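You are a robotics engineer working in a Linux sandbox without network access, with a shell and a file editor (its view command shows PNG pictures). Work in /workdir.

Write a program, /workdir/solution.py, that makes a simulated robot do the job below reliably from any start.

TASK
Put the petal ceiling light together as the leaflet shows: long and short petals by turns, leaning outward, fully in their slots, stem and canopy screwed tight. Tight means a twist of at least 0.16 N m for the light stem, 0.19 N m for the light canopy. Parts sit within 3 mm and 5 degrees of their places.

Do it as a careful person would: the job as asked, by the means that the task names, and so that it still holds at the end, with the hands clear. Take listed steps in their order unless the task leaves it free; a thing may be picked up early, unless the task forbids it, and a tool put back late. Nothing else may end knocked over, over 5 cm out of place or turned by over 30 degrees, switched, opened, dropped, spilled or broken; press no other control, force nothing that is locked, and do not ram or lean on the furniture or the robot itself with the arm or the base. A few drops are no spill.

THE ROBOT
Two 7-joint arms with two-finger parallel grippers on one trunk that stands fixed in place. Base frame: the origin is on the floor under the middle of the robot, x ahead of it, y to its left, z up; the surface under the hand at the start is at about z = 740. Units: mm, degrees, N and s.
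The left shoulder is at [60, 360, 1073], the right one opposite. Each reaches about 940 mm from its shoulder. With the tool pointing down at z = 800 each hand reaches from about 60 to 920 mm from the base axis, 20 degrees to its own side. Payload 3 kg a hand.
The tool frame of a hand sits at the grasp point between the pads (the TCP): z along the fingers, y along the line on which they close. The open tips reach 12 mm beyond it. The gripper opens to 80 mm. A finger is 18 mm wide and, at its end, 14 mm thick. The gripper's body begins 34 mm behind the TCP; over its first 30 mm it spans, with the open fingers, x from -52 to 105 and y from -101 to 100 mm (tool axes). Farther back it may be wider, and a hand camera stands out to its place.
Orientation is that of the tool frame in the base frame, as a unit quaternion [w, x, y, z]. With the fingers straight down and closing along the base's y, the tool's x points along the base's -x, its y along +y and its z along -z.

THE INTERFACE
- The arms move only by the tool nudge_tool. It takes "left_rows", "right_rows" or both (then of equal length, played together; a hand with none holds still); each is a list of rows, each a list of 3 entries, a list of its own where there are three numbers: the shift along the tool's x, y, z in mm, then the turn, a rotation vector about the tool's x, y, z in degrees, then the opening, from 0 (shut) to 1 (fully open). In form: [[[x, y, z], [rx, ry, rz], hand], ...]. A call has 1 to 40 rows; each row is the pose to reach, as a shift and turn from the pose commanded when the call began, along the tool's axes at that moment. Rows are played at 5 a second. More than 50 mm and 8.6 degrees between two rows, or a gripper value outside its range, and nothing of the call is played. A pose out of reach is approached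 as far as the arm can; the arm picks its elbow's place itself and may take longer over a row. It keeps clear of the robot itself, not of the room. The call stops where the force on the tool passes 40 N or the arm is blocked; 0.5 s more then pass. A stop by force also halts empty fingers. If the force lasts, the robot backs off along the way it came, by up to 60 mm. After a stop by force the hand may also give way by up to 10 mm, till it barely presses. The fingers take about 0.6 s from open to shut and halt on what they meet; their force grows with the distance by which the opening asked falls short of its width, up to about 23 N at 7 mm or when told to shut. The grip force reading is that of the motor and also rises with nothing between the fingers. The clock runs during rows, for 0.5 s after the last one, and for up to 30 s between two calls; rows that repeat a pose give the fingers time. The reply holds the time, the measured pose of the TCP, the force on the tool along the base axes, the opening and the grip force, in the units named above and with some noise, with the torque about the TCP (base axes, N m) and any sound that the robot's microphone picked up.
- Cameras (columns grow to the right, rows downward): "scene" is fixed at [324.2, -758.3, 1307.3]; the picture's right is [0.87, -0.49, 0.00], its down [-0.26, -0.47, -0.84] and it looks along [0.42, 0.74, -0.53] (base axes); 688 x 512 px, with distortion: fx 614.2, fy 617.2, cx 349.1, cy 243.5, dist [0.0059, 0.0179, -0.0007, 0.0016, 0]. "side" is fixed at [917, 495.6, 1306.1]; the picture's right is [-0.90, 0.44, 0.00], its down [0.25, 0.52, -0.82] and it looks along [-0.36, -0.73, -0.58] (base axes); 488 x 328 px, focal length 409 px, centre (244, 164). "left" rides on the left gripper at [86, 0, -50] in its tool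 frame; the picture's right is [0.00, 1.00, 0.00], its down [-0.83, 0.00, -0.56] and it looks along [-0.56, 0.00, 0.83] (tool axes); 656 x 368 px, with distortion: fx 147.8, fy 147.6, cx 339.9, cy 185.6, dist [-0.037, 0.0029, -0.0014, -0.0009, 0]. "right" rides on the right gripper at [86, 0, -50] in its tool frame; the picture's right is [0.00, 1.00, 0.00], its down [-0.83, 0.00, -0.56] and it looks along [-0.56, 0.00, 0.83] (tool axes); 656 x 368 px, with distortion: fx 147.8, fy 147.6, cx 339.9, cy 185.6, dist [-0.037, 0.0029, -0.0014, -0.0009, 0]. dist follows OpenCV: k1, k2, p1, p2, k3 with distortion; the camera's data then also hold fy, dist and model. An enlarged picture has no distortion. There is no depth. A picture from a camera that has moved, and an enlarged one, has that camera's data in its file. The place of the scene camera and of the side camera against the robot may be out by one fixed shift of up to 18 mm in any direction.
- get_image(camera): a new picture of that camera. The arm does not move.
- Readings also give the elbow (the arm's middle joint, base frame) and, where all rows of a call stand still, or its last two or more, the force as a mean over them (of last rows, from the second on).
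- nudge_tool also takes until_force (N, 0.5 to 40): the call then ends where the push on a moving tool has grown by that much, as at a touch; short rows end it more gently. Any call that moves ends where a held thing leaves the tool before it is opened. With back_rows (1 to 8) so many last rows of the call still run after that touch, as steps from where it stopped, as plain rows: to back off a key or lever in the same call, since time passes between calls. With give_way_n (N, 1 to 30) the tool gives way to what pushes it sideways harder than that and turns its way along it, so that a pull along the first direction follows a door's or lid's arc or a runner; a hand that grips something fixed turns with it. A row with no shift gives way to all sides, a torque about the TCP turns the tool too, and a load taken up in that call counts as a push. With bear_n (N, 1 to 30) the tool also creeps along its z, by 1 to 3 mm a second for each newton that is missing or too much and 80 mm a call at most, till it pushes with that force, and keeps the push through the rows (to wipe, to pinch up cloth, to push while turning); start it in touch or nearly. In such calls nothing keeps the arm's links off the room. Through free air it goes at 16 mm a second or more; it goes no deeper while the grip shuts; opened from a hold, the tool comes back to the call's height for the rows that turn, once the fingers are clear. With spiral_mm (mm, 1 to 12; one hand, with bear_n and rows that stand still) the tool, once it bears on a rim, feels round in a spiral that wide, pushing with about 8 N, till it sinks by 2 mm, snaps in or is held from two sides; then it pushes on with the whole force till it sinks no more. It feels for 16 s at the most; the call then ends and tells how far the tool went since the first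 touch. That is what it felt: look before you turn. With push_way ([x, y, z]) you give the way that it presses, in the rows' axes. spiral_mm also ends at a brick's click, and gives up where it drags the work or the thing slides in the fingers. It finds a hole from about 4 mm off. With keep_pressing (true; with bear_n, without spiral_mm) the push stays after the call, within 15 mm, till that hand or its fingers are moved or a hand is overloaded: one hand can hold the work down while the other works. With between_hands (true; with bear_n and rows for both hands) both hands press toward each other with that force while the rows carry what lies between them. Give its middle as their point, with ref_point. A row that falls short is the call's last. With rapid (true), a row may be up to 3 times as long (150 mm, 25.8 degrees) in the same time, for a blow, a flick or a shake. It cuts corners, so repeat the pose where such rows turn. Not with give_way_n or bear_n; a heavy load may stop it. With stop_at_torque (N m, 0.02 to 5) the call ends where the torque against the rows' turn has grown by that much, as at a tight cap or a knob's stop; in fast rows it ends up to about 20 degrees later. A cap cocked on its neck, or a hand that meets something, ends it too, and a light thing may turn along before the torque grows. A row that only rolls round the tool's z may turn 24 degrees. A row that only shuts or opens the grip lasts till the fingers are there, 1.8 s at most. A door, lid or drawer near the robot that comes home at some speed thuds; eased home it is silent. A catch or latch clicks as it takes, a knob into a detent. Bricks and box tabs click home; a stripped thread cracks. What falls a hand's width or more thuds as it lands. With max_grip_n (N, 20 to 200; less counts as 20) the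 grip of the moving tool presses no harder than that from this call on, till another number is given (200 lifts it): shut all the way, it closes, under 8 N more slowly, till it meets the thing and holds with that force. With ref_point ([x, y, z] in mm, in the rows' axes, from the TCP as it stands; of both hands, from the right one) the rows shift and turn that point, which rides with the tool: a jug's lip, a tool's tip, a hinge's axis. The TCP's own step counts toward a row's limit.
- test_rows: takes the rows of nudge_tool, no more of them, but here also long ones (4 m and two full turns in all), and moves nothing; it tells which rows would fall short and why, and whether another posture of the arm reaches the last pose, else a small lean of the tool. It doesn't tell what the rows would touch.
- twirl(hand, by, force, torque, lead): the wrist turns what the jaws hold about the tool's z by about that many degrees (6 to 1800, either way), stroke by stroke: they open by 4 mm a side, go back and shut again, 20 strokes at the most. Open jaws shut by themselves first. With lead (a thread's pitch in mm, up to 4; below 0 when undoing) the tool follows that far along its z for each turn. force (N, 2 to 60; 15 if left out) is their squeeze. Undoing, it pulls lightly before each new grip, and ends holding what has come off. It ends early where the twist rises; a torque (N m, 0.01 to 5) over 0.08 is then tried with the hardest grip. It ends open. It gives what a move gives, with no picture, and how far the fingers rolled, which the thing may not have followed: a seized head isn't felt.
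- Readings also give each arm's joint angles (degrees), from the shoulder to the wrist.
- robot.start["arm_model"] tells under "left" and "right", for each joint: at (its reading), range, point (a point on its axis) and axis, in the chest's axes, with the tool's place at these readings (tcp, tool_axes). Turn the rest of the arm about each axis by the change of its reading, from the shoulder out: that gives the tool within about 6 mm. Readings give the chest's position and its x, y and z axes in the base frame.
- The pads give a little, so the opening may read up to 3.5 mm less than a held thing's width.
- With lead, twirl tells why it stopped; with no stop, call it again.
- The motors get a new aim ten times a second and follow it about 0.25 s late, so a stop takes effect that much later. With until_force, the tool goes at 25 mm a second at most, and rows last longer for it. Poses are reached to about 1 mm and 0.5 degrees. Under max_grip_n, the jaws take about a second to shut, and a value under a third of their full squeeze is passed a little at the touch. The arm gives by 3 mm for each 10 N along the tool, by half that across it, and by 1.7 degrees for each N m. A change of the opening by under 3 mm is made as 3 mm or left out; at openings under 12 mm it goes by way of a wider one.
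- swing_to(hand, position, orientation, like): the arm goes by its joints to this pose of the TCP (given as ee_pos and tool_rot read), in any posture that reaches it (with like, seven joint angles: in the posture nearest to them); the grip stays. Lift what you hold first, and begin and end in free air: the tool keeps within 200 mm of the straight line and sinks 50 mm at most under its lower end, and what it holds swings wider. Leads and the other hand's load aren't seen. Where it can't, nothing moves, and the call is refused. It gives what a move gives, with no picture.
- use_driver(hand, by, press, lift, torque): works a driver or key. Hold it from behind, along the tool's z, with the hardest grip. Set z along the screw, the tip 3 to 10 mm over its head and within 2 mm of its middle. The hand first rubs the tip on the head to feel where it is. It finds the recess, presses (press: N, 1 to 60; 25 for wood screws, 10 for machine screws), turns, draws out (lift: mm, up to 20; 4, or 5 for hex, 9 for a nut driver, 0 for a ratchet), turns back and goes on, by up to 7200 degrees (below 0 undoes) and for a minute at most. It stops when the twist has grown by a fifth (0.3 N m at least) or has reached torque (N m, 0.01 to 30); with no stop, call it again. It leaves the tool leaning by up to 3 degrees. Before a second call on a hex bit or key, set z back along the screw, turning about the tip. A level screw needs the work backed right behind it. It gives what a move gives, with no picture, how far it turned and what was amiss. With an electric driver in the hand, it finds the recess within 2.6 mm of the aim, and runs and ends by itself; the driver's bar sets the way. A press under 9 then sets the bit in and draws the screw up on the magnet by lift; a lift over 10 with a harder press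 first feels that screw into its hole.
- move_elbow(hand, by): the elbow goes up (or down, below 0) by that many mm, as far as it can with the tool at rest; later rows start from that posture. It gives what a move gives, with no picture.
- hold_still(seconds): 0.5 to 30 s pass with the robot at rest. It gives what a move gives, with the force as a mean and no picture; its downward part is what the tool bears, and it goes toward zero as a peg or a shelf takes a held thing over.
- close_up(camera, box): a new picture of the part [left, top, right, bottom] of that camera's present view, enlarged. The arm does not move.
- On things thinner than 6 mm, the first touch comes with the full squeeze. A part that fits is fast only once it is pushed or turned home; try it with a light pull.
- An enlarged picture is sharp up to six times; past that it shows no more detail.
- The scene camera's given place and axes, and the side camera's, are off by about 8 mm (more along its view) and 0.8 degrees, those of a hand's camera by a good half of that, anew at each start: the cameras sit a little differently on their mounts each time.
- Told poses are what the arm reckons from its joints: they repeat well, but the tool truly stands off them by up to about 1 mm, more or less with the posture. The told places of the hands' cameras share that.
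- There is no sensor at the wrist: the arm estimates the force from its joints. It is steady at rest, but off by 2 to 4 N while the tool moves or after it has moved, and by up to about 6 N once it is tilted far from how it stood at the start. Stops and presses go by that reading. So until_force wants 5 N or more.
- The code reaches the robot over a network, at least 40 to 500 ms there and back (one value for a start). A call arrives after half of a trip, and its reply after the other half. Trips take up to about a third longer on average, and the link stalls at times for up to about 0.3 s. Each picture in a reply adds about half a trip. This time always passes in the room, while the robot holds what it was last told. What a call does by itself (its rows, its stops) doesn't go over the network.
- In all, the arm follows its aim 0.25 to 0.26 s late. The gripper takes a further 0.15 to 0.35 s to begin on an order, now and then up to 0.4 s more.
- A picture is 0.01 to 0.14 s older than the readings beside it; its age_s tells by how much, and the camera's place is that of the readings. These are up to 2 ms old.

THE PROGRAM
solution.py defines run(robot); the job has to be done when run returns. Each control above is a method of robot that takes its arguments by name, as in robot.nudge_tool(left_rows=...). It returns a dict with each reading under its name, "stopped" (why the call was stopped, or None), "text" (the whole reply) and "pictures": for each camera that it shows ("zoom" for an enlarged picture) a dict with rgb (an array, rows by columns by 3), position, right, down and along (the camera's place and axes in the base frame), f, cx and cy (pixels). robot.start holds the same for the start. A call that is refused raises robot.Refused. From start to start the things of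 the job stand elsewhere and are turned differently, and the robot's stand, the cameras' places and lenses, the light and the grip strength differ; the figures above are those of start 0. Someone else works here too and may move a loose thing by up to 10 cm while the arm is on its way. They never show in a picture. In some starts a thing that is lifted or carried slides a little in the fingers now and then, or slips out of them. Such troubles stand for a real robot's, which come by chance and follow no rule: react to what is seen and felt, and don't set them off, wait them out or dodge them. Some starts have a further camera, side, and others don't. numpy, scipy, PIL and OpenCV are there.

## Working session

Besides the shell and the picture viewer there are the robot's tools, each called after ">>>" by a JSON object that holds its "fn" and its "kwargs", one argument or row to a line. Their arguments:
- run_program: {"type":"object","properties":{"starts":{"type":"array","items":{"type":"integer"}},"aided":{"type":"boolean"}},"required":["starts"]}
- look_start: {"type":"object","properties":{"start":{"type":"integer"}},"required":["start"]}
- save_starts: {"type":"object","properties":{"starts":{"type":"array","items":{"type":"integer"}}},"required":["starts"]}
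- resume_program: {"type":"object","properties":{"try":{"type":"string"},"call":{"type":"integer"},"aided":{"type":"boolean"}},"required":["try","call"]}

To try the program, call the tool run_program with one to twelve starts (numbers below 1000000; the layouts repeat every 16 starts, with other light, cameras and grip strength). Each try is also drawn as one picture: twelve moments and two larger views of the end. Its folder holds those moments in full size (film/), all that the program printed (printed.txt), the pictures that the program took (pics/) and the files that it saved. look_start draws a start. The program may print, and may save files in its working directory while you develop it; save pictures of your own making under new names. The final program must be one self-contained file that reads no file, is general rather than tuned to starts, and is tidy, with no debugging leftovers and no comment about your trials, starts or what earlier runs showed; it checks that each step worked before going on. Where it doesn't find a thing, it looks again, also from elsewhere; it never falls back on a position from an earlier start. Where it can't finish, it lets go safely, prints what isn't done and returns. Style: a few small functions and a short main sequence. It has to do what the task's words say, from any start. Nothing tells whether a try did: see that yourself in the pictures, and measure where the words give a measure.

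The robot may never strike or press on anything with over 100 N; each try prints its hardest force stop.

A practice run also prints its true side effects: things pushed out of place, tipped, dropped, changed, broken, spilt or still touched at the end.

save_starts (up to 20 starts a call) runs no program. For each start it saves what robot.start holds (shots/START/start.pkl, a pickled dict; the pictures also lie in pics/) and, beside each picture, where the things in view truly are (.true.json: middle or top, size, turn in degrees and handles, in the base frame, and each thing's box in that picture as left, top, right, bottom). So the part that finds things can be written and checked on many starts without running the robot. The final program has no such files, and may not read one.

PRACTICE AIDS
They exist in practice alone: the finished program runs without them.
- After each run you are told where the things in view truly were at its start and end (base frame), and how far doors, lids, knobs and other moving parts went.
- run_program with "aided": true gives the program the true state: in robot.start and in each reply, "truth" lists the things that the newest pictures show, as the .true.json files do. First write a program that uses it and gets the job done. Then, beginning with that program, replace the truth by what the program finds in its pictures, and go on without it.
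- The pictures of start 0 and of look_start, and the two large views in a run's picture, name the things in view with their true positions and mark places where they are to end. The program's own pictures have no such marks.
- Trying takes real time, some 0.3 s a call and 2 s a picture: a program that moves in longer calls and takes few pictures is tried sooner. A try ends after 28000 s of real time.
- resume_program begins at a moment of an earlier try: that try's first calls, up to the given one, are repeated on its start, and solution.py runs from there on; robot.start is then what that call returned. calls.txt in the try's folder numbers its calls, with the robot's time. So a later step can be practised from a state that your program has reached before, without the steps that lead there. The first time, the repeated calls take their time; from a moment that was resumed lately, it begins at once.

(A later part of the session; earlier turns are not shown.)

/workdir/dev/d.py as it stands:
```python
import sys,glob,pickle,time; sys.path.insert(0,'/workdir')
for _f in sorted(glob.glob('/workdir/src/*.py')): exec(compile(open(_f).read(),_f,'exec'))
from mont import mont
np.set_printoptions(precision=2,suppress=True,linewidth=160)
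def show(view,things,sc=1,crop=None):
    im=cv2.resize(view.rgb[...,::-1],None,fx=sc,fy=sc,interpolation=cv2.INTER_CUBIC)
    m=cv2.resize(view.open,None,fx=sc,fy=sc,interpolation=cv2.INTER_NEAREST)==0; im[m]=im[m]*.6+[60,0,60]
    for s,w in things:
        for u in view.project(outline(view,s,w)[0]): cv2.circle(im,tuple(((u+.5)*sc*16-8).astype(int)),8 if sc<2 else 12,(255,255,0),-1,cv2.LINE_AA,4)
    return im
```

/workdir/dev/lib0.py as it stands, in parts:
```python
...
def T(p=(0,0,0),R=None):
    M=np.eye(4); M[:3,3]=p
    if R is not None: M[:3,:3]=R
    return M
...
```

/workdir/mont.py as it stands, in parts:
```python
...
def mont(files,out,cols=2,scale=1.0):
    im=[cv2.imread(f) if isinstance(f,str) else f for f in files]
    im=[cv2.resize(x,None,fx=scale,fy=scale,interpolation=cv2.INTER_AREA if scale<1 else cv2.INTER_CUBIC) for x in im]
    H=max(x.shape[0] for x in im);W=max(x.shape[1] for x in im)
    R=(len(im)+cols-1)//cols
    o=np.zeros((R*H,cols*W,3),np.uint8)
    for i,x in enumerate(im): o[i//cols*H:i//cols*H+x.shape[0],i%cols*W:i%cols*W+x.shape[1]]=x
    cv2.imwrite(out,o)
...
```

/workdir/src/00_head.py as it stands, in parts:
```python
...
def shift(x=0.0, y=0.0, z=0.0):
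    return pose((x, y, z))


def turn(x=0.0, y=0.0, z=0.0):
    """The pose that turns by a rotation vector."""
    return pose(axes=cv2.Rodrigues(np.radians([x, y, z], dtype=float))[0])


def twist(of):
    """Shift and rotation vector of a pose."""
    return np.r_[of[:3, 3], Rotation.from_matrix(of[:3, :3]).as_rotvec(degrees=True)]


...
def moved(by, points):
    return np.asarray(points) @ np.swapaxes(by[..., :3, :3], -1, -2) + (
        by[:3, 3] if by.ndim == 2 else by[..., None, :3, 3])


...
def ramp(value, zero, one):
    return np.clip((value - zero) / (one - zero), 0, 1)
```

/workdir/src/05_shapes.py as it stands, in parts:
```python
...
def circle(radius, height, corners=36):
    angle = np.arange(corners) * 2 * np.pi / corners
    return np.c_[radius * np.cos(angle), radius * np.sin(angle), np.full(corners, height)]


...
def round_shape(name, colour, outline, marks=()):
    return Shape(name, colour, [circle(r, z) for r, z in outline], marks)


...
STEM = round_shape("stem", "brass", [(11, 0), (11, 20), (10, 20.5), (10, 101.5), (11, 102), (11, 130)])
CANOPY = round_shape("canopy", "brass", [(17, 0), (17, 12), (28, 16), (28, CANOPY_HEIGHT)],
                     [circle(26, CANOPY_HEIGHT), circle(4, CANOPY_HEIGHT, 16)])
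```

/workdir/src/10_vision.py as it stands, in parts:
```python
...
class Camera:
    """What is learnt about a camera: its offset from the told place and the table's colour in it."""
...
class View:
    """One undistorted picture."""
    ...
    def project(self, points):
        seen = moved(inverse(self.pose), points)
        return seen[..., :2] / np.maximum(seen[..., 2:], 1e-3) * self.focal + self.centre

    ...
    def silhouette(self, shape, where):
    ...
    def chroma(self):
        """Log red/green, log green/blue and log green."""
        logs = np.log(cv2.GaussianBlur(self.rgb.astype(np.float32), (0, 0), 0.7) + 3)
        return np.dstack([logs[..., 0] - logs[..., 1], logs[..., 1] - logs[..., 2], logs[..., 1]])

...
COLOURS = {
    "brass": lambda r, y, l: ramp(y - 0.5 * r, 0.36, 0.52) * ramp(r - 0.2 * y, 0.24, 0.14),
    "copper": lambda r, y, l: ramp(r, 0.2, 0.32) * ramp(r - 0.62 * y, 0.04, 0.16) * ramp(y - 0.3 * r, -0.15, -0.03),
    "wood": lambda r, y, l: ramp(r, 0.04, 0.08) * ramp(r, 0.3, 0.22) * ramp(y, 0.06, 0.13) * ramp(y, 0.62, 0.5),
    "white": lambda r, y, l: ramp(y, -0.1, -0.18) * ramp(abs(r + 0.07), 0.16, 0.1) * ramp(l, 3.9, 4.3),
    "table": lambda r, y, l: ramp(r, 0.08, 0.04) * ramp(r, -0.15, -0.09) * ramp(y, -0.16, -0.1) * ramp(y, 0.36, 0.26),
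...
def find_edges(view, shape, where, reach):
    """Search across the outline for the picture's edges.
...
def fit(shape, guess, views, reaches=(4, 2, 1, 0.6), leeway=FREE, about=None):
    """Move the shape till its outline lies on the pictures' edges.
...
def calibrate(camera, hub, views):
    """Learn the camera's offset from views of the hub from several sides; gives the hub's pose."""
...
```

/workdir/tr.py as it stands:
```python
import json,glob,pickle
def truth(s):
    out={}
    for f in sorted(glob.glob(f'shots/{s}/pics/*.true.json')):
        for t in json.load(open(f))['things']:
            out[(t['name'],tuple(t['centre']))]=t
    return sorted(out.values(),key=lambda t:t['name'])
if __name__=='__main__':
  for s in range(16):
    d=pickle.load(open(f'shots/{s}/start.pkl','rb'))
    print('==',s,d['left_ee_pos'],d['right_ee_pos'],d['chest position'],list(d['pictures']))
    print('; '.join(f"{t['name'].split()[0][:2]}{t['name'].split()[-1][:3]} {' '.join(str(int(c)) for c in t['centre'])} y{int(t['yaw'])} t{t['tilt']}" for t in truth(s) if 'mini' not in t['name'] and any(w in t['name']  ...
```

```bash
cd /workdir; python3 tr.py; ls data; ls start0/pics; python3 -c "
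import pickle
d=pickle.load(open('shots/0/start.pkl','rb'))
print(d.keys()); print(d['arm_model']); print(d['text'][:3000])"
```

```text
== 0 [576.6, 204.2, 1036.5] [431.7, -281.5, 986.9] [-0.0, -0.2, 1073.1] ['scene', 'right', 'left', 'side']
cehub 644 -115 772 y76 t0; lican 790 -260 766 y90 t0; liste 790 -180 817 y90 t0; lopet 551 -275 746 y-162 t120; lopet 579 -434 813 y-83 t3; lopet 721 -270 746 y125 t120; lopet 702 -419 813 y-83 t3; lopet 763 -412 813 y-83 t3; oprin 482 -194 755 y76 t0; shpet 798 116 751 y39 t63; shpet 747 22 797 y90 t3; shpet 702 172 746 y-155 t120; shpet 655 120 746 y151 t120; shpet 503 -10 746 y-78 t120
== 1 [501.2, 206.9, 1002.8] [452.5, -274.3, 1011.7] [0.1, -0.2, 1072.9] ['scene', 'right', 'left', 'side']
cehub 597 -24 772 y-98 t0; coblo 680 164 751 y98 t0; lican 840 -160 766 y90 t0; liste 840 -80 817 y90 t0; lopet 519 -331 746 y97 t120; lopet 673 -198 767 y-171 t87; lopet 735 -292 813 y-90 t3; lopet 797 -292 813 y-90 t3; lopet 782 -443 746 y56 t120; oprin 733 -103 755 y-4 t0; shpet 803 180 797 y98 t3; shpet 742 171 797 y98 t3; shpet 681 162 797 y98 t3; shpet 740 41 748 y120 t117; shpet 552 163 773 y-54 t63
== 2 [590.1, 121.0, 985.3] [497.3, -378.3, 1075.5] [-0.0, -0.0, 1073.0] ['scene', 'right', 'left', 'side']
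cehub 590 -123 772 y21 t0; coblo 656 37 751 y85 t0; lican 840 -258 766 y-156 t0; liste 836 -191 817 y92 t0; lopet 460 -277 756 y115 t63; lopet 599 -461 748 y-135 t116; lopet 706 -303 746 y-172 t120; lopet 775 -396 813 y-85 t3; lopet 837 -390 813 y-85 t3; oprin 833 -111 763 y92 t0; shpet 779 24 797 y85 t3; shpet 690 -103 746 y-67 t120; shpet 656 35 797 y85 t3; shpet 594 40 797 y85 t3; shpet 478 72 746 y-106 t120
== 3 [619.8, 279.8, 1091.8] [375.0, -638.2, 1040.8] [-0.2, -0.0, 1072.8] ['scene', 'right', 'left', 'side']
cehub 688 -16 772 y-91 t0; lican 821 -122 766 y-135 t0; liste 840 -30 817 y90 t0; lopet 548 -193 746 y83 t120; lopet 668 -166 746 y10 t120; lopet 711 -274 813 y-88 t3; lopet 773 -272 813 y-88 t3; lopet 835 -269 813 y-88 t3; oprin 575 44 755 y65 t0; shpet 807 229 773 y-120 t63; shpet 735 75 748 y-36 t117; shpet 717 215 797 y84 t3; shpet 655 222 797 y84 t3; shpet 591 283 751 y52 t106
== 4 [587.0, 144.3, 1007.8] [563.4, -302.6, 1081.7] [-0.0, 0.3, 1073.0] ['scene', 'right', 'left', 'side']
cehub 516 -128 772 y106 t0; lican 795 -243 766 y90 t0; liste 795 -163 817 y90 t0; lopet 384 -315 746 y-52 t120; lopet 623 -392 813 y-90 t3; lopet 669 -240 756 y100 t63; lopet 747 -392 813 y-90 t3; lopet 809 -392 813 y-90 t3; oprin 671 -134 755 y-17 t0; shpet 833 104 748 y109 t117; shpet 661 -81 746 y-12 t120; shpet 685 22 797 y90 t3; shpet 623 22 797 y90 t3; shpet 398 52 746 y-83 t120
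== 5 [485.6, 169.5, 1021.5] [487.3, -289.0, 1078.9] [0.1, 0.0, 1073.1] ['scene', 'right', 'left', 'side']
cehub 669 -119 772 y-101 t0; coblo 685 125 751 y90 t0; lican 780 -146 766 y-11 t0; liste 790 -80 817 y90 t0; lopet 480 -263 751 y99 t107; lopet 563 -327 753 y-149 t104; lopet 676 -289 813 y-95 t3; lopet 738 -295 813 y-95 t3; lopet 799 -301 813 y-95 t3; oprin 484 -60 755 y-134 t0; shpet 882 159 748 y96 t122; shpet 747 122 797 y90 t3; shpet 685 122 797 y90 t3; shpet 606 238 746 y-158 t120; shpet 458 115 746 y-169 t120
== 6 [595.9, 150.6, 1079.7] [458.4, -271.9, 1050.1] [0.0, -0.1, 1073.0] ['scene', 'right', 'left', 'side']
brblo 573 -243 751 y-75 t0; cehub 361 -302 772 y-71 t0; coblo 611 114 751 y93 t0; lican 797 -175 766 y-174 t0; liste 785 -102 817 y91 t0; lopet 472 -326 753 y-107 t101; lopet 515 -266 813 y-75 t3; lopet 575 -251 813 y-75 t3; lopet 635 -432 746 y-50 t120; lopet 695 -220 813 y-75 t3; oprin 690 -14 755 y144 t0; shpet 735 119 797 y93 t3; shpet 673 115 797 y93 t3; shpet 611 111 797 y93 t3; shpet 549 108 797 y93 t3; shpet 547 -37 746 y-24 t120
== 7 [554.0, 266.2, 1015.9] [580.9, -206.0, 1005.5] [0.1, 0.0, 1073.0] ['scene', 'right', 'left', 'side']
brblo 685 -185 751 y-90 t0; cehub 589 21 772 y-85 t0; lican 790 -60 766 y90 t0; liste 790 20 817 y90 t0; lopet 492 -227 748 y-114 t116; lopet 550 -121 748 y69 t116; lopet 719 -71 748 y170 t116; lopet 747 -192 813 y-90 t3; lopet 809 -192 813 y-90 t3; oprin 728 79 755 y171 t0; shpet 864 274 747 y82 t120; shpet 722 301 748 y14 t117; shpet 621 131 746 y0 t120; shpet 580 223 773 y87 t63; shpet 419 266 746 y-103 t120
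== 8 [496.4, 180.8, 1089.1] [507.0, -245.2, 1003.2] [0.1, 0.1, 1073.1] ['scene', 'right', 'left', 'side']
brblo 630 -260 751 y-84 t0; cehub 578 -37 772 y-71 t0; lican 790 -110 766 y90 t0; liste 790 -30 817 y90 t0; lopet 595 -326 747 y-145 t119; lopet 570 -274 813 y-84 t3; lopet 631 -267 813 y-84 t3; lopet 799 -411 746 y-12 t120; lopet 755 -254 813 y-84 t3; oprin 696 -101 755 y12 t0; shpet 809 172 797 y90 t3; shpet 675 64 746 y31 t120; shpet 685 172 797 y90 t3; shpet 623 172 797 y90 t3; shpet 453 136 746 y-93 t120
== 9 [549.1, 248.7, 1013.6] [521.1, -144.9, 1089.9] [-0.1, 0.1, 1073.0] ['scene', 'right', 'left', 'side']
cehub 555 -32 772 y11 t0; coblo 661 212 751 y92 t0; lican 774 -79 766 y177 t0; liste 790 20 817 y90 t0; lopet 414 -184 746 y121 t120; lopet 623 -192 813 y-90 t3; lopet 659 -46 748 y-110 t116; lopet 747 -192 813 y-90 t3; lopet 733 -341 746 y-131 t120; oprin 517 323 755 y55 t0; shpet 855 322 746 y176 t120; shpet 723 211 797 y92 t3; shpet 651 112 746 y-45 t120; shpet 552 94 746 y-26 t120; shpet 456 155 746 y-124 t120
== 10 [604.0, 205.7, 999.5] [592.7, -238.5, 1005.7] [0.0, -0.1, 1072.8] ['scene', 'right', 'left', 'side']
cehub 592 -43 772 y-127 t0; coblo 700 223 751 y91 t0; lican 831 -145 766 y94 t0; liste 825 -65 817 y94 t0; lopet 441 -98 746 y-101 t120; lopet 656 -281 813 y-91 t3; lopet 718 -282 813 y-91 t3; lopet 780 -284 813 y-91 t3; lopet 842 -285 813 y-91 t3; oprin 719 -72 755 y148 t0; shpet 937 259 752 y-159 t103; shpet 781 211 773 y73 t63; shpet 653 140 748 y171 t117; shpet 638 220 797 y91 t3; shpet 581 122 746 y-134 t120
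== 11 [569.0, 257.2, 989.9] [608.8, -224.6, 1086.1] [-0.1, 0.2, 1073.3] ['scene', 'right', 'left', 'side']
cehub 537 -43 772 y169 t0; coblo 685 175 751 y90 t0; lican 757 -105 766 y93 t0; liste 753 -25 817 y93 t0; lopet 407 -125 746 y108 t120; lopet 623 -242 813 y-90 t3; lopet 685 -242 813 y-90 t3; lopet 747 -242 813 y-90 t3; lopet 809 -242 813 y-90 t3; oprin 651 -78 755 y-115 t0; shpet 816 281 748 y126 t118; shpet 747 172 797 y90 t3; shpet 700 281 751 y85 t63; shpet 583 235 748 y41 t117; shpet 440 176 748 y-118 t117
== 12 [583.5, 352.0, 1009.7] [520.7, -156.3, 992.2] [0.0, -0.1, 1072.8] ['scene', 'right', 'left', 'side']
brblo 655 -196 751 y-93 t0; cehub 672 61 772 y17 t0; lican 790 -60 766 y90 t0; liste 790 20 817 y90 t0; lopet 547 -285 746 y145 t120; lopet 619 -128 764 y-142 t98; lopet 654 -204 813 y-93 t3; lopet 716 -208 813 y-93 t3; lopet 778 -211 813 y-93 t3; oprin 790 100 763 y90 t0; shpet 846 314 746 y165 t120; shpet 746 341 748 y142 t117; shpet 691 164 748 y-139 t117; shpet 451 77 746 y-36 t120; shpet 519 193 748 y133 t117
== 13 [508.8, 107.3, 997.7] [439.8, -275.1, 1030.8] [0.0, -0.1, 1073.0] ['scene', 'right', 'left', 'side']
cehub 508 -98 772 y-177 t0; coblo 735 75 751 y90 t0; lican 778 -229 766 y86 t0; liste 783 -149 817 y86 t0; lopet 611 -507 760 y-41 t69; lopet 636 -199 746 y-146 t120; lopet 691 -392 813 y-68 t3; lopet 749 -369 813 y-68 t3; lopet 806 -346 813 y-68 t3; oprin 586 186 755 y-58 t0; shpet 859 72 797 y90 t3; shpet 861 175 746 y64 t120; shpet 735 72 797 y90 t3; shpet 624 -20 746 y-30 t120; shpet 578 72 753 y147 t100
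== 14 [578.0, 235.8, 1050.9] [560.4, -246.3, 1015.4] [-0.1, 0.0, 1073.1] ['scene', 'right', 'left', 'side']
brblo 735 -134 751 y-90 t0; cehub 568 -3 772 y21 t0; coblo 692 297 751 y81 t0; lican 840 -10 766 y90 t0; liste 840 70 817 y90 t0; lopet 451 -187 746 y-36 t120; lopet 673 -142 813 y-90 t3; lopet 778 -220 746 y-154 t120; lopet 797 -142 813 y-90 t3; lopet 859 -142 813 y-90 t3; oprin 734 24 755 y64 t0; shpet 814 275 797 y81 t3; shpet 753 285 797 y81 t3; shpet 733 109 748 y-5 t117; shpet 662 97 746 y39 t120; shpet 560 95 746 y29 t120
== 15 [511.3, 221.9, 1074.5] [561.5, -167.0, 998.1] [-0.1, 0.1, 1073.0] ['scene', 'right', 'left', 'side']
brblo 581 -252 751 y-82 t0; cehub 677 34 772 y15 t0; lican 766 -100 766 y-125 t0; liste 791 -30 817 y89 t0; lopet 515 -334 748 y-141 t116; lopet 521 -268 813 y-82 t3; lopet 518 -206 753 y64 t103; lopet 644 -252 813 y-82 t3; lopet 705 -243 813 y-82 t3; oprin 538 286 755 y-135 t0; shpet 809 172 797 y90 t3; shpet 747 172 797 y90 t3; shpet 685 172 797 y90 t3; shpet 623 172 797 y90 t3; shpet 450 12 746 y-119 t120
s16.pkl
s17.pkl
s18.pkl
s19.pkl
s20.pkl
s21.pkl
s22.pkl
s23.pkl
s24.pkl
s25.pkl
s26.pkl
s27.pkl
s28.pkl
s29.pkl
s30.pkl
s31.pkl
000_left.json
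000_left.png
000_right.json
000_right.png
000_scene.json
000_scene.png
000_side.json
000_side.png
dict_keys(['stopped', 'text', 'time', 'left_ee_pos', 'left_tool_rot', 'left_contact_force', 'left_torque', 'left_finger_gap', 'left_grip_force', 'left_joint angles', 'left_elbow', 'right_ee_pos', 'right_tool_rot', 'right_contact_force', 'right_torque', 'right_finger_gap', 'right_grip_force', 'right_joint angles', 'right_elbow', 'chest position', 'chest axes', 'pictures', 'arm_model'])
{'left': {'at': [11.72, 0.73, 5.09, 122.94, -0.1, 56.38, 16.75], 'range': [[-164.0, 164.0], [-99.0, 99.0], [-164.0, 164.0], [6.0, 174.0], [-164.0, 164.0], [-33.0, 179.0], [-209.0, 119.0]], 'point': [[60.0, 360.0, 0.0], [60.0, 360.0, 0.0], [64.0, 359.2, 316.0], [142.9, 335.3, 314.9], [492.6, 229.5, 170.7], [492.6, 229.5, 170.7], [576.7, 204.0, 63.6]], 'axis': [[0.0, 0.0, -1.0], [0.2032, 0.9791, 0.0], [-0.0125, 0.0026, -0.9999], [0.2893, 0.9572, -0.0011], [-0.7964, 0.2414, 0.5544], [0.2902, 0.957, 0.0003], [0.0007, -0.0005, 1.0]], 'slides': [False, False, False, False, False, False, False], 'tcp': [576.6, 204.0, -36.4], 'tool_axes': [[-1.0, 0.0021, 0.0007], [0.0021, 1.0, 0.0005], [-0.0007, 0.0005, -1.0]]}, 'right': {'at': [6.27, -22.65, 5.85, 155.68, 3.09, 46.88, 9.53], 'range': [[-164.0, 164.0], [-99.0, 99.0], [-164.0, 164.0], [6.0, 174.0], [-164.0, 164.0], [-33.0, 179.0], [-209.0, 119.0]], 'point': [[60.0, -360.0, 0.0], [60.0, -360.0, 0.0], [-61.0, -373.3, 291.6], [13.4, -356.7, 323.2], [344.7, -296.3, 121.0], [344.7, -296.3, 121.0], [431.5, -281.7, 14.0]], 'axis': [[0.0, 0.0, 1.0], [-0.1092, 0.994, 0.0], [-0.3828, -0.0421, 0.9229], [-0.2022, 0.9786, -0.0393], [0.72, 0.1214, -0.6833], [-0.1662, 0.9861, 0.0], [0.0003, 0.0001, -1.0]], 'slides': [False, False, False, False, False, False, False], 'tcp':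 [431.5, -281.7, -86.0], 'tool_axes': [[-1.0, -0.0006, -0.0003], [-0.0006, 1.0, 0.0001], [0.0003, 0.0001, -1.0]]}}
time: 0.0
left_ee_pos: [576.6, 204.2, 1036.5]
left_tool_rot: [0.0, 0.001, 1.0, 0.0]
left_contact_force: [0.0, 0.0, 0.0]
left_torque: [0.0, 0.0, 0.0]
left_finger_gap: 79.9
left_grip_force: 0.0
left_joint angles: [11.7, 0.7, 5.1, 122.9, -0.1, 56.4, 16.8]
left_elbow: [143.1, 335.0, 1387.9]
right_ee_pos: [431.7, -281.5, 986.9]
right_tool_rot: [0.0, -0.001, 1.0, 0.0]
right_contact_force: [0.0, 0.0, 0.0]
right_torque: [0.0, 0.0, 0.0]
right_finger_gap: 79.9
right_grip_force: 0.1
right_joint angles: [6.3, -22.6, 5.9, 155.7, 3.1, 46.9, 9.5]
right_elbow: [14.0, -357.1, 1395.9]
chest position: [-0.0, -0.2, 1073.1]
chest axes: [[1.0, 0.0004, 0.0], [-0.0004, 1.0, 0.0], [0.0, 0.0, 1.0]]
```

View /workdir/start0/pics/000_scene.png

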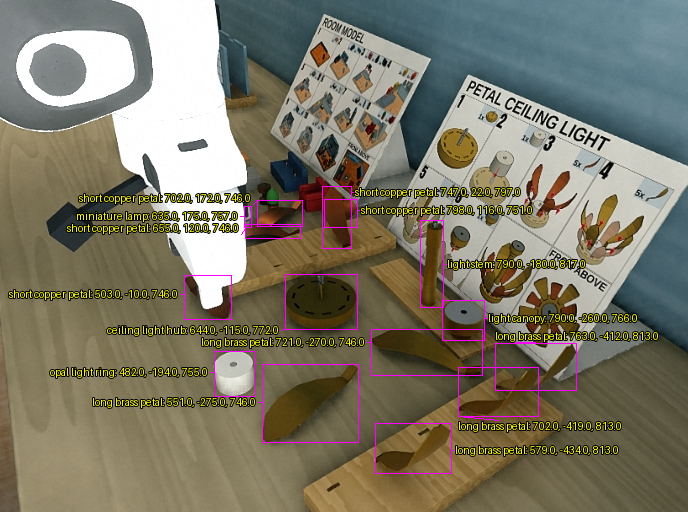

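```bash
cd /workdir; cat mont.py; cat > dev/t2.py <<'E'
exec(open('/workdir/dev/d.py').read())
L=pickle.load(open('runs/003_start0/log.pkl','rb'))
ims=[]
for i in range(19,25):
    cv2.imwrite(f'v/s{i}.png',L[i]['rgb'][...,::-1])
mont([f'v/s{i}.png' for i in range(19,25)],'v/m.png',2,1.0)
E
python3 dev/t2.py; ls v runs/002_start0/pics | head -80
```

```text
import cv2,numpy as np,sys
def mont(files,out,cols=2,scale=1.0):
    im=[cv2.imread(f) if isinstance(f,str) else f for f in files]
    im=[cv2.resize(x,None,fx=scale,fy=scale,interpolation=cv2.INTER_AREA if scale<1 else cv2.INTER_CUBIC) for x in im]
    H=max(x.shape[0] for x in im);W=max(x.shape[1] for x in im)
    R=(len(im)+cols-1)//cols
    o=np.zeros((R*H,cols*W,3),np.uint8)
    for i,x in enumerate(im): o[i//cols*H:i//cols*H+x.shape[0],i%cols*W:i%cols*W+x.shape[1]]=x
    cv2.imwrite(out,o)
if __name__=='__main__': mont(sys.argv[4:],sys.argv[1],int(sys.argv[2]),float(sys.argv[3]))
runs/002_start0/pics:
000_left.json
000_left.png
000_right.json
000_right.png
000_scene.json
000_scene.png
000_side.json
000_side.png
001_zoom.json
001_zoom.png
002_zoom.json
002_zoom.png
003_zoom.json
003_zoom.png
004_zoom.json
004_zoom.png
005_zoom.json
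005_zoom.png
007_zoom.json
007_zoom.png

v:
a.png
b.png
long.png
m.png
s19.png
s20.png
s21.png
s22.png
s23.png
s24.png
sc0.png
sc1.png
sc2.png
sc3.png
short.png
```

View /workdir/v/m.png

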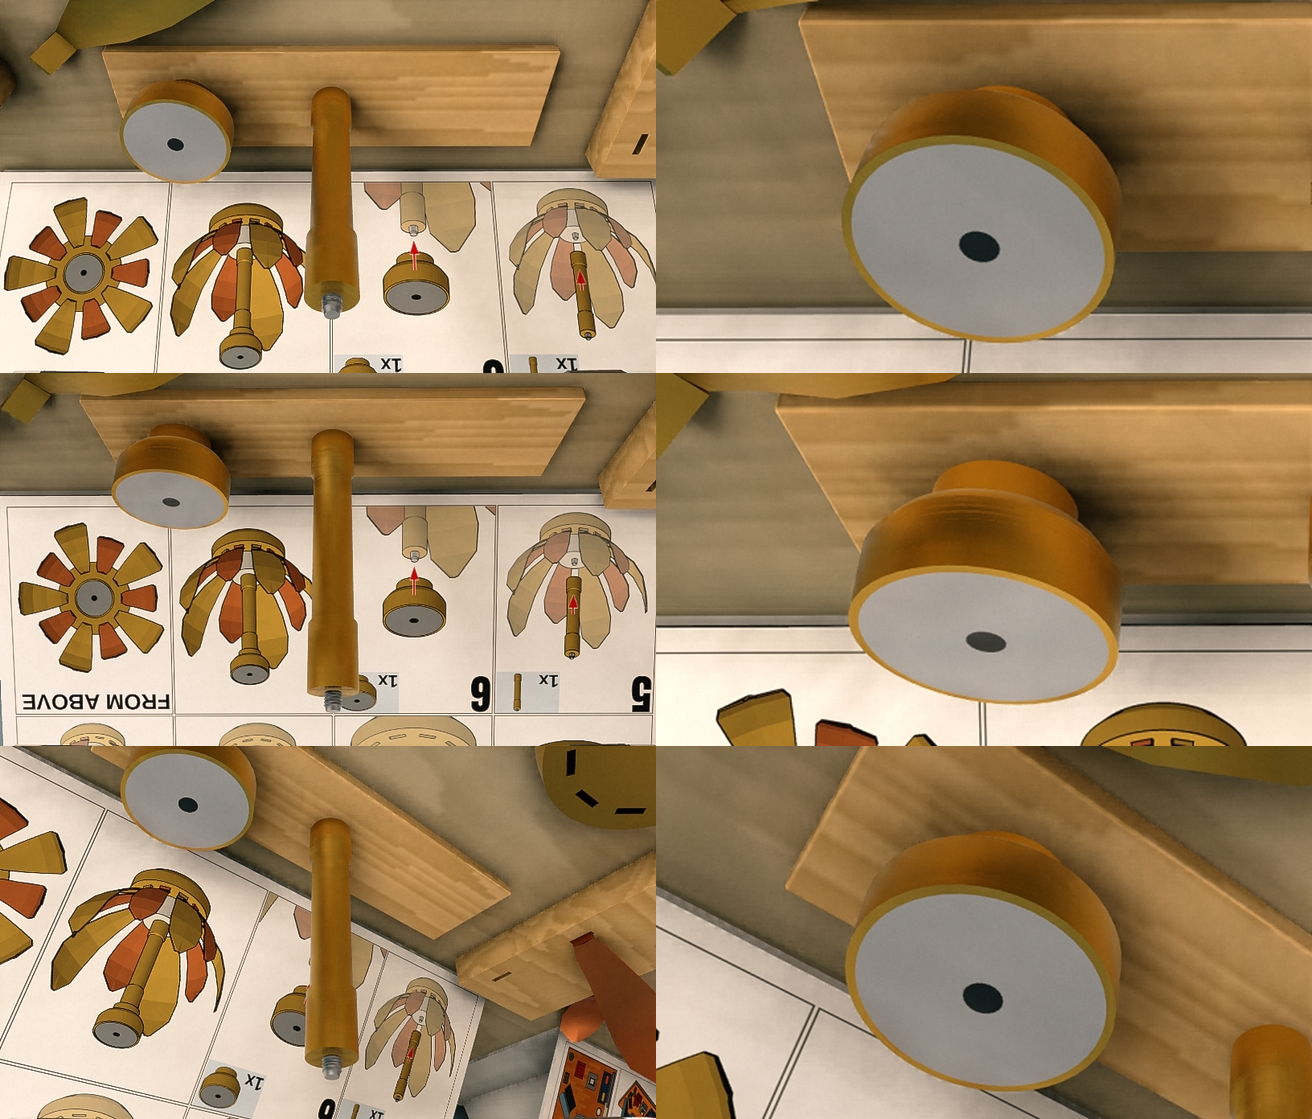

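```bash
cd /workdir; cat dev/g1.py | head -30; python3 -c "
import numpy as np; print(np.load('dev/cal0.npy'))"; cat > dev/t3.py <<'E'
exec(open('/workdir/dev/d.py').read())
L=pickle.load(open('runs/003_start0/log.pkl','rb'))
cam=Camera('right')
H=calibrate(cam,shift(644,-115,740)@turn(z=76),[View(cam,p) for p in L[:9]])
print(twist(H),twist(cam.offset),[p['cam'] for p in L[:27]])
ims=[]
for shape,P,idx in((STEM,shift(790,-180,748),(19,21,23)),(CANOPY,shift(790,-260,748),(20,22,24))):
    V=[View(cam,L[i]) for i in idx]
    P2,s=fit(shape,P,V,leeway=(5,5,.01,.001,.001,.001)); print(twist(P2),s)
    for v in V:
        im=show(v,[(shape,P2)],2)
        u=v.project(moved(P2,shape.middle))*2
        x=int(np.clip(u[0]-320,0,1312-640)); 
        ims.append(im[:,x:x+640] if shape is CANOPY else im[:,int(u[0])-120:int(u[0])+120])
mont(ims[:3],'v/a.png',3,1.3); mont(ims[3:],'v/b.png',3,.8)
E
python3 dev/t3.py
```

```text
from geo import *
np.set_printoptions(precision=2,suppress=True,linewidth=150)
L=pickle.load(open('runs/003_start0/log.pkl','rb')); V=L[:9]
def hub(x,p,sel):
    if sel is None: return 1
    cx,cy,z,yaw,R,r0,w0,t0,r1,w1,t1=x[6:17]; P=[];Q=[]
    for a in np.arange(0,360,6): 
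        for l,da in((P,0),(Q,1)): l.append([R*np.cos(np.radians(a+da)),R*np.sin(np.radians(a+da)),0])
    for i in range(10):
        r,w,t=(r0,w0,t0) if i%2 else (r1,w1,t1); M=rv([0,0,36*i])
        for s in(-1,1):
            for u in(-.35,-.12,.12,.35): P.append(M@[r+s*t/2,u*w,0]);Q.append(M@[r+s*t/2,u*w+1,0])
            P.append(M@[r,s*w/2,0]);Q.append(M@[r+1,s*w/2,0])
    M=rv([0,0,yaw]); return np.array(P)@M.T+[cx,cy,z],np.array(Q)@M.T+[cx,cy,z]
# slots first, by blobs
obs=[]
for p in V:
    g=p['rgb'][...,1]; n,lab,st,c=cv2.connectedComponentsWithStats((g<35).astype(np.uint8)); obs.append(c[(st[:,4]>120)&(st[:,4]<900)])
def slots(x): a=np.radians(x[9]+36*np.arange(10)); return np.c_[x[6]+x[10]*np.cos(a),x[7]+x[10]*np.sin(a),x[8]+0*a]
def res(x): return np.concatenate([np.linalg.norm(o[:,None]-proj(p,slots(x),x[:6])[None],axis=2).min(1) for p,o in zip(V,obs)]+[x[:3]/50,[x[10]-40]])
best=min((least_squares(res,[0,0,0,0,0,0,644,-115,764,y,40],loss='cauchy',f_scale=5) for y in(76,94)),key=lambda r:r.cost)
print(best.x,np.median(best.fun))
x=np.r_[best.x[:10],52,40,14,4,40,14,4]
x=fit(V,hub,x,list(range(17)),[4,3,2,2]); print(x)
np.save('dev/cal0.npy',x)
mont([draw(p,hub(x,p,1)[0],x[:6],2)[:,280:-280] for p in V[:4]],'v/a.png',2)
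[ 3.29167953e-02 -6.40472360e-01  1.44039558e+00  2.73155117e-01
 -3.34782856e-01  1.20098186e-01  6.42576378e+02 -1.15219427e+02
  7.65423337e+02  7.58732678e+01  5.19452326e+01  3.99727191e+01
  1.35770393e+01  3.48198394e+00  3.99725446e+01  1.35911683e+01
  3.48138438e+00]
[ 642.57 -115.21  739.51    0.     -0.     76.  ] [-0.3  -0.72  1.48  0.24 -0.25  0.02] ['right', 'right', 'right', 'right', 'right', 'right', 'right', 'right', 'right', 'right', 'right', 'right', 'right', 'right', 'right', 'right', 'right', 'right', 'right', 'right', 'right', 'right', 'right', 'right', 'right', 'right', 'right']
[ 788.85 -180.18  748.      0.      0.     -0.  ] 0.5356346
[ 789.07 -260.01  748.     -0.     -0.      0.  ] 0.7237964
```

View /workdir/v/a.png

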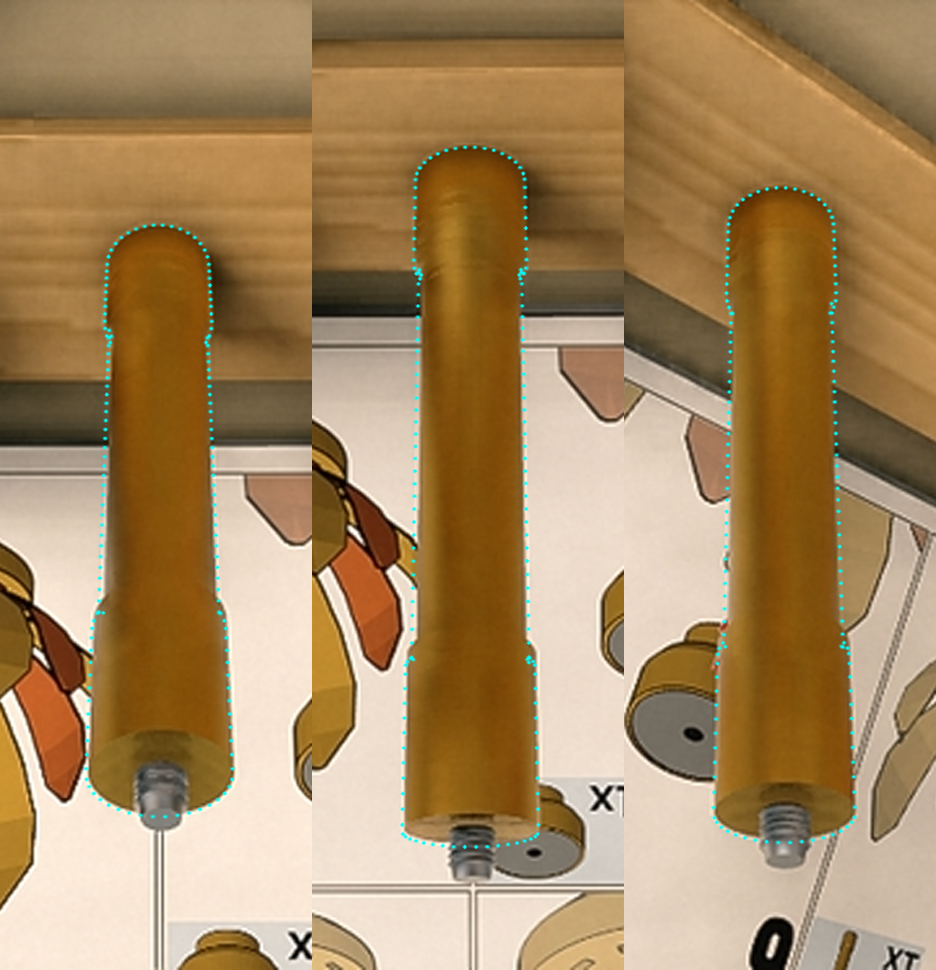

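View /workdir/v/b.png

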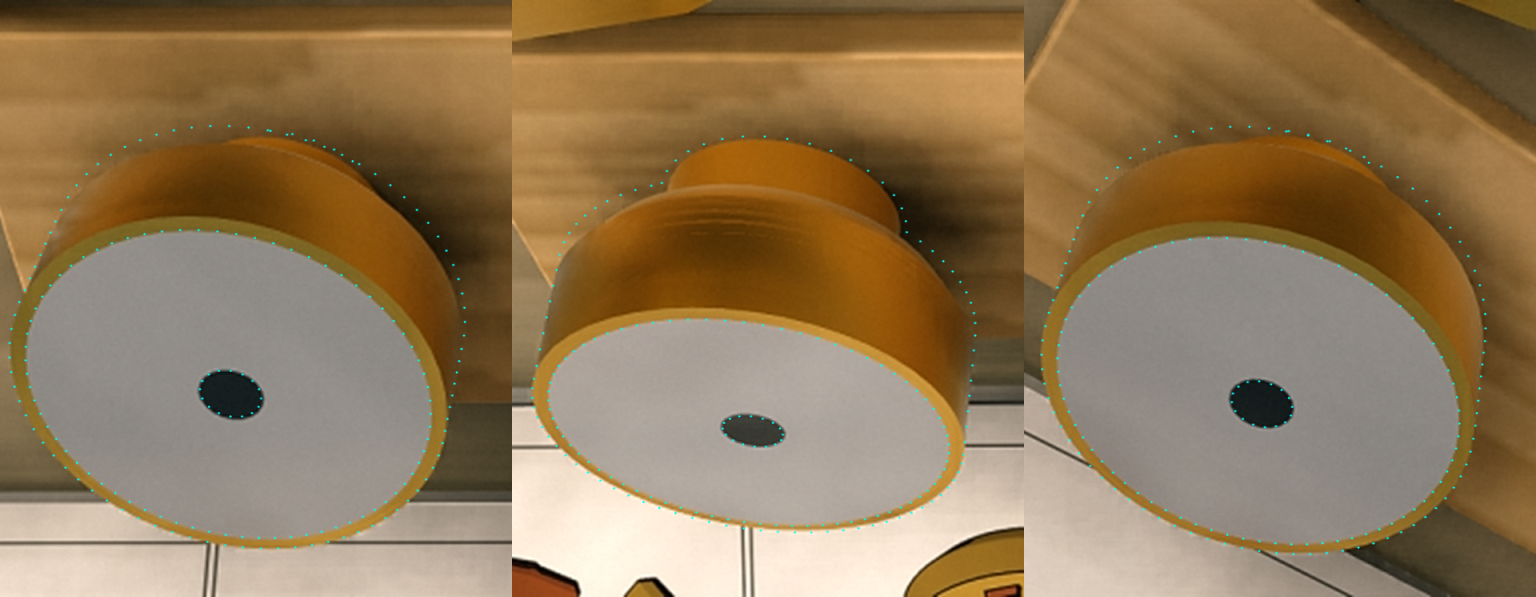

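```bash
cd /workdir; cat > dev/t3.py <<'E'
exec(open('/workdir/dev/d.py').read())
L=pickle.load(open('runs/003_start0/log.pkl','rb'))
cam=Camera('right')
H=calibrate(cam,shift(644,-115,740)@turn(z=76),[View(cam,p) for p in L[:9]])
COLOURS['polished']=lambda r,y,l: ramp(y,.5,.75)
def stem(x): return round_shape("stem", "polished", [(x[0], 0), (x[0], x[1]), (x[2], x[1]+x[6]), (x[2], x[3]-x[6]), (x[4], x[3]), (x[4], x[5])])
def can(x): return round_shape("canopy", "polished", [(x[0], 0), (x[0], x[1]), (x[2], x[3]), (x[2], x[4])],[circle(x[5], x[4]), circle(x[6], x[4], 16)])
ims=[]
for mk,x,P,idx in((stem,[11,20,9.5,102,11,129,2],shift(789,-180,747.5),(19,21,23)),(can,[16,14,28,20,36,26,4],shift(789,-260,747.5),(20,22,24))):
    V=[View(cam,L[i]) for i in idx]; x=np.array(x,float)
    def sc(x):
        P2,s=fit(mk(x),P,V,(2,1,.6),leeway=(5,5,.01,.001,.001,.001))
        f=[find_edges(v,mk(x),P2,1.5) for v in V]; w=np.concatenate([e[2] for e in f]); st=np.concatenate([e[3] for e in f])
        return np.mean(st*np.exp(-w**2/.3)),P2
    b,P2=sc(x)
    for d in(1,.5,.25):
      for it in range(2):
        for i in range(7):
            for s in(-d,d):
                y=x.copy(); y[i]+=s; c,Q=sc(y)
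                if c>b: b,x,P2=c,y,Q
    print(x,b,twist(P2)); shape=mk(x)
    for v in V:
        im=show(v,[(shape,P2)],2)
        u=v.project(moved(P2,shape.middle))*2
        xx=int(np.clip(u[0]-320,0,1312-640)); 
        ims.append(im[:,xx:xx+640] if mk is can else im[:,int(u[0])-120:int(u[0])+120])
        ch=v.chroma()-np.r_[cam.table_colour,0]; m=cv2.erode(v.silhouette(shape,P2),np.ones((7,7)))>0; print(np.percentile(ch[m],[5,25,50,75,95],axis=0).T.round(2).tolist())
a=np.hstack(ims[:3]); b=cv2.resize(np.hstack(ims[3:]),None,fx=.5,fy=.5); o=np.zeros((746,720+960,3),np.uint8); o[:,:720]=a; o[:373,720:]=b; cv2.imwrite('v/a.png',o)
E
time python3 dev/t3.py
```

```text
[ 10.75  17.75   9.25  99.5   10.75 130.25   2.5 ] 0.5769143191647716 [ 788.88 -179.99  747.5    -0.     -0.      0.  ]
[[0.14, 0.32, 0.36, 0.39, 0.42], [0.35, 1.09, 1.49, 1.58, 1.7], [4.28, 4.4, 4.44, 4.47, 4.68]]
[[0.21, 0.29, 0.35, 0.38, 0.41], [0.69, 1.14, 1.41, 1.61, 1.75], [4.29, 4.36, 4.41, 4.52, 4.73]]
[[0.18, 0.27, 0.33, 0.36, 0.39], [0.59, 1.05, 1.35, 1.5, 1.63], [4.33, 4.41, 4.46, 4.55, 4.71]]
[16.25 15.5  28.   19.25 36.   26.    4.25] 0.7997690763214332 [ 789.55 -260.07  747.5    -0.     -0.     -0.  ]
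[[-0.09, -0.08, -0.07, 0.12, 0.41], [-0.25, -0.25, -0.24, 0.69, 1.55], [4.08, 4.63, 4.96, 4.98, 5.01]]
[[-0.06, -0.06, 0.06, 0.4, 0.45], [-0.23, -0.23, 0.03, 1.61, 1.87], [4.11, 4.4, 5.01, 5.12, 5.15]]
[[-0.09, -0.08, -0.07, 0.16, 0.42], [-0.25, -0.25, -0.24, 0.73, 1.59], [4.04, 4.57, 4.93, 4.95, 4.96]]
real	1m17.648s
user	1m17.674s
sys	0m0.116s
```

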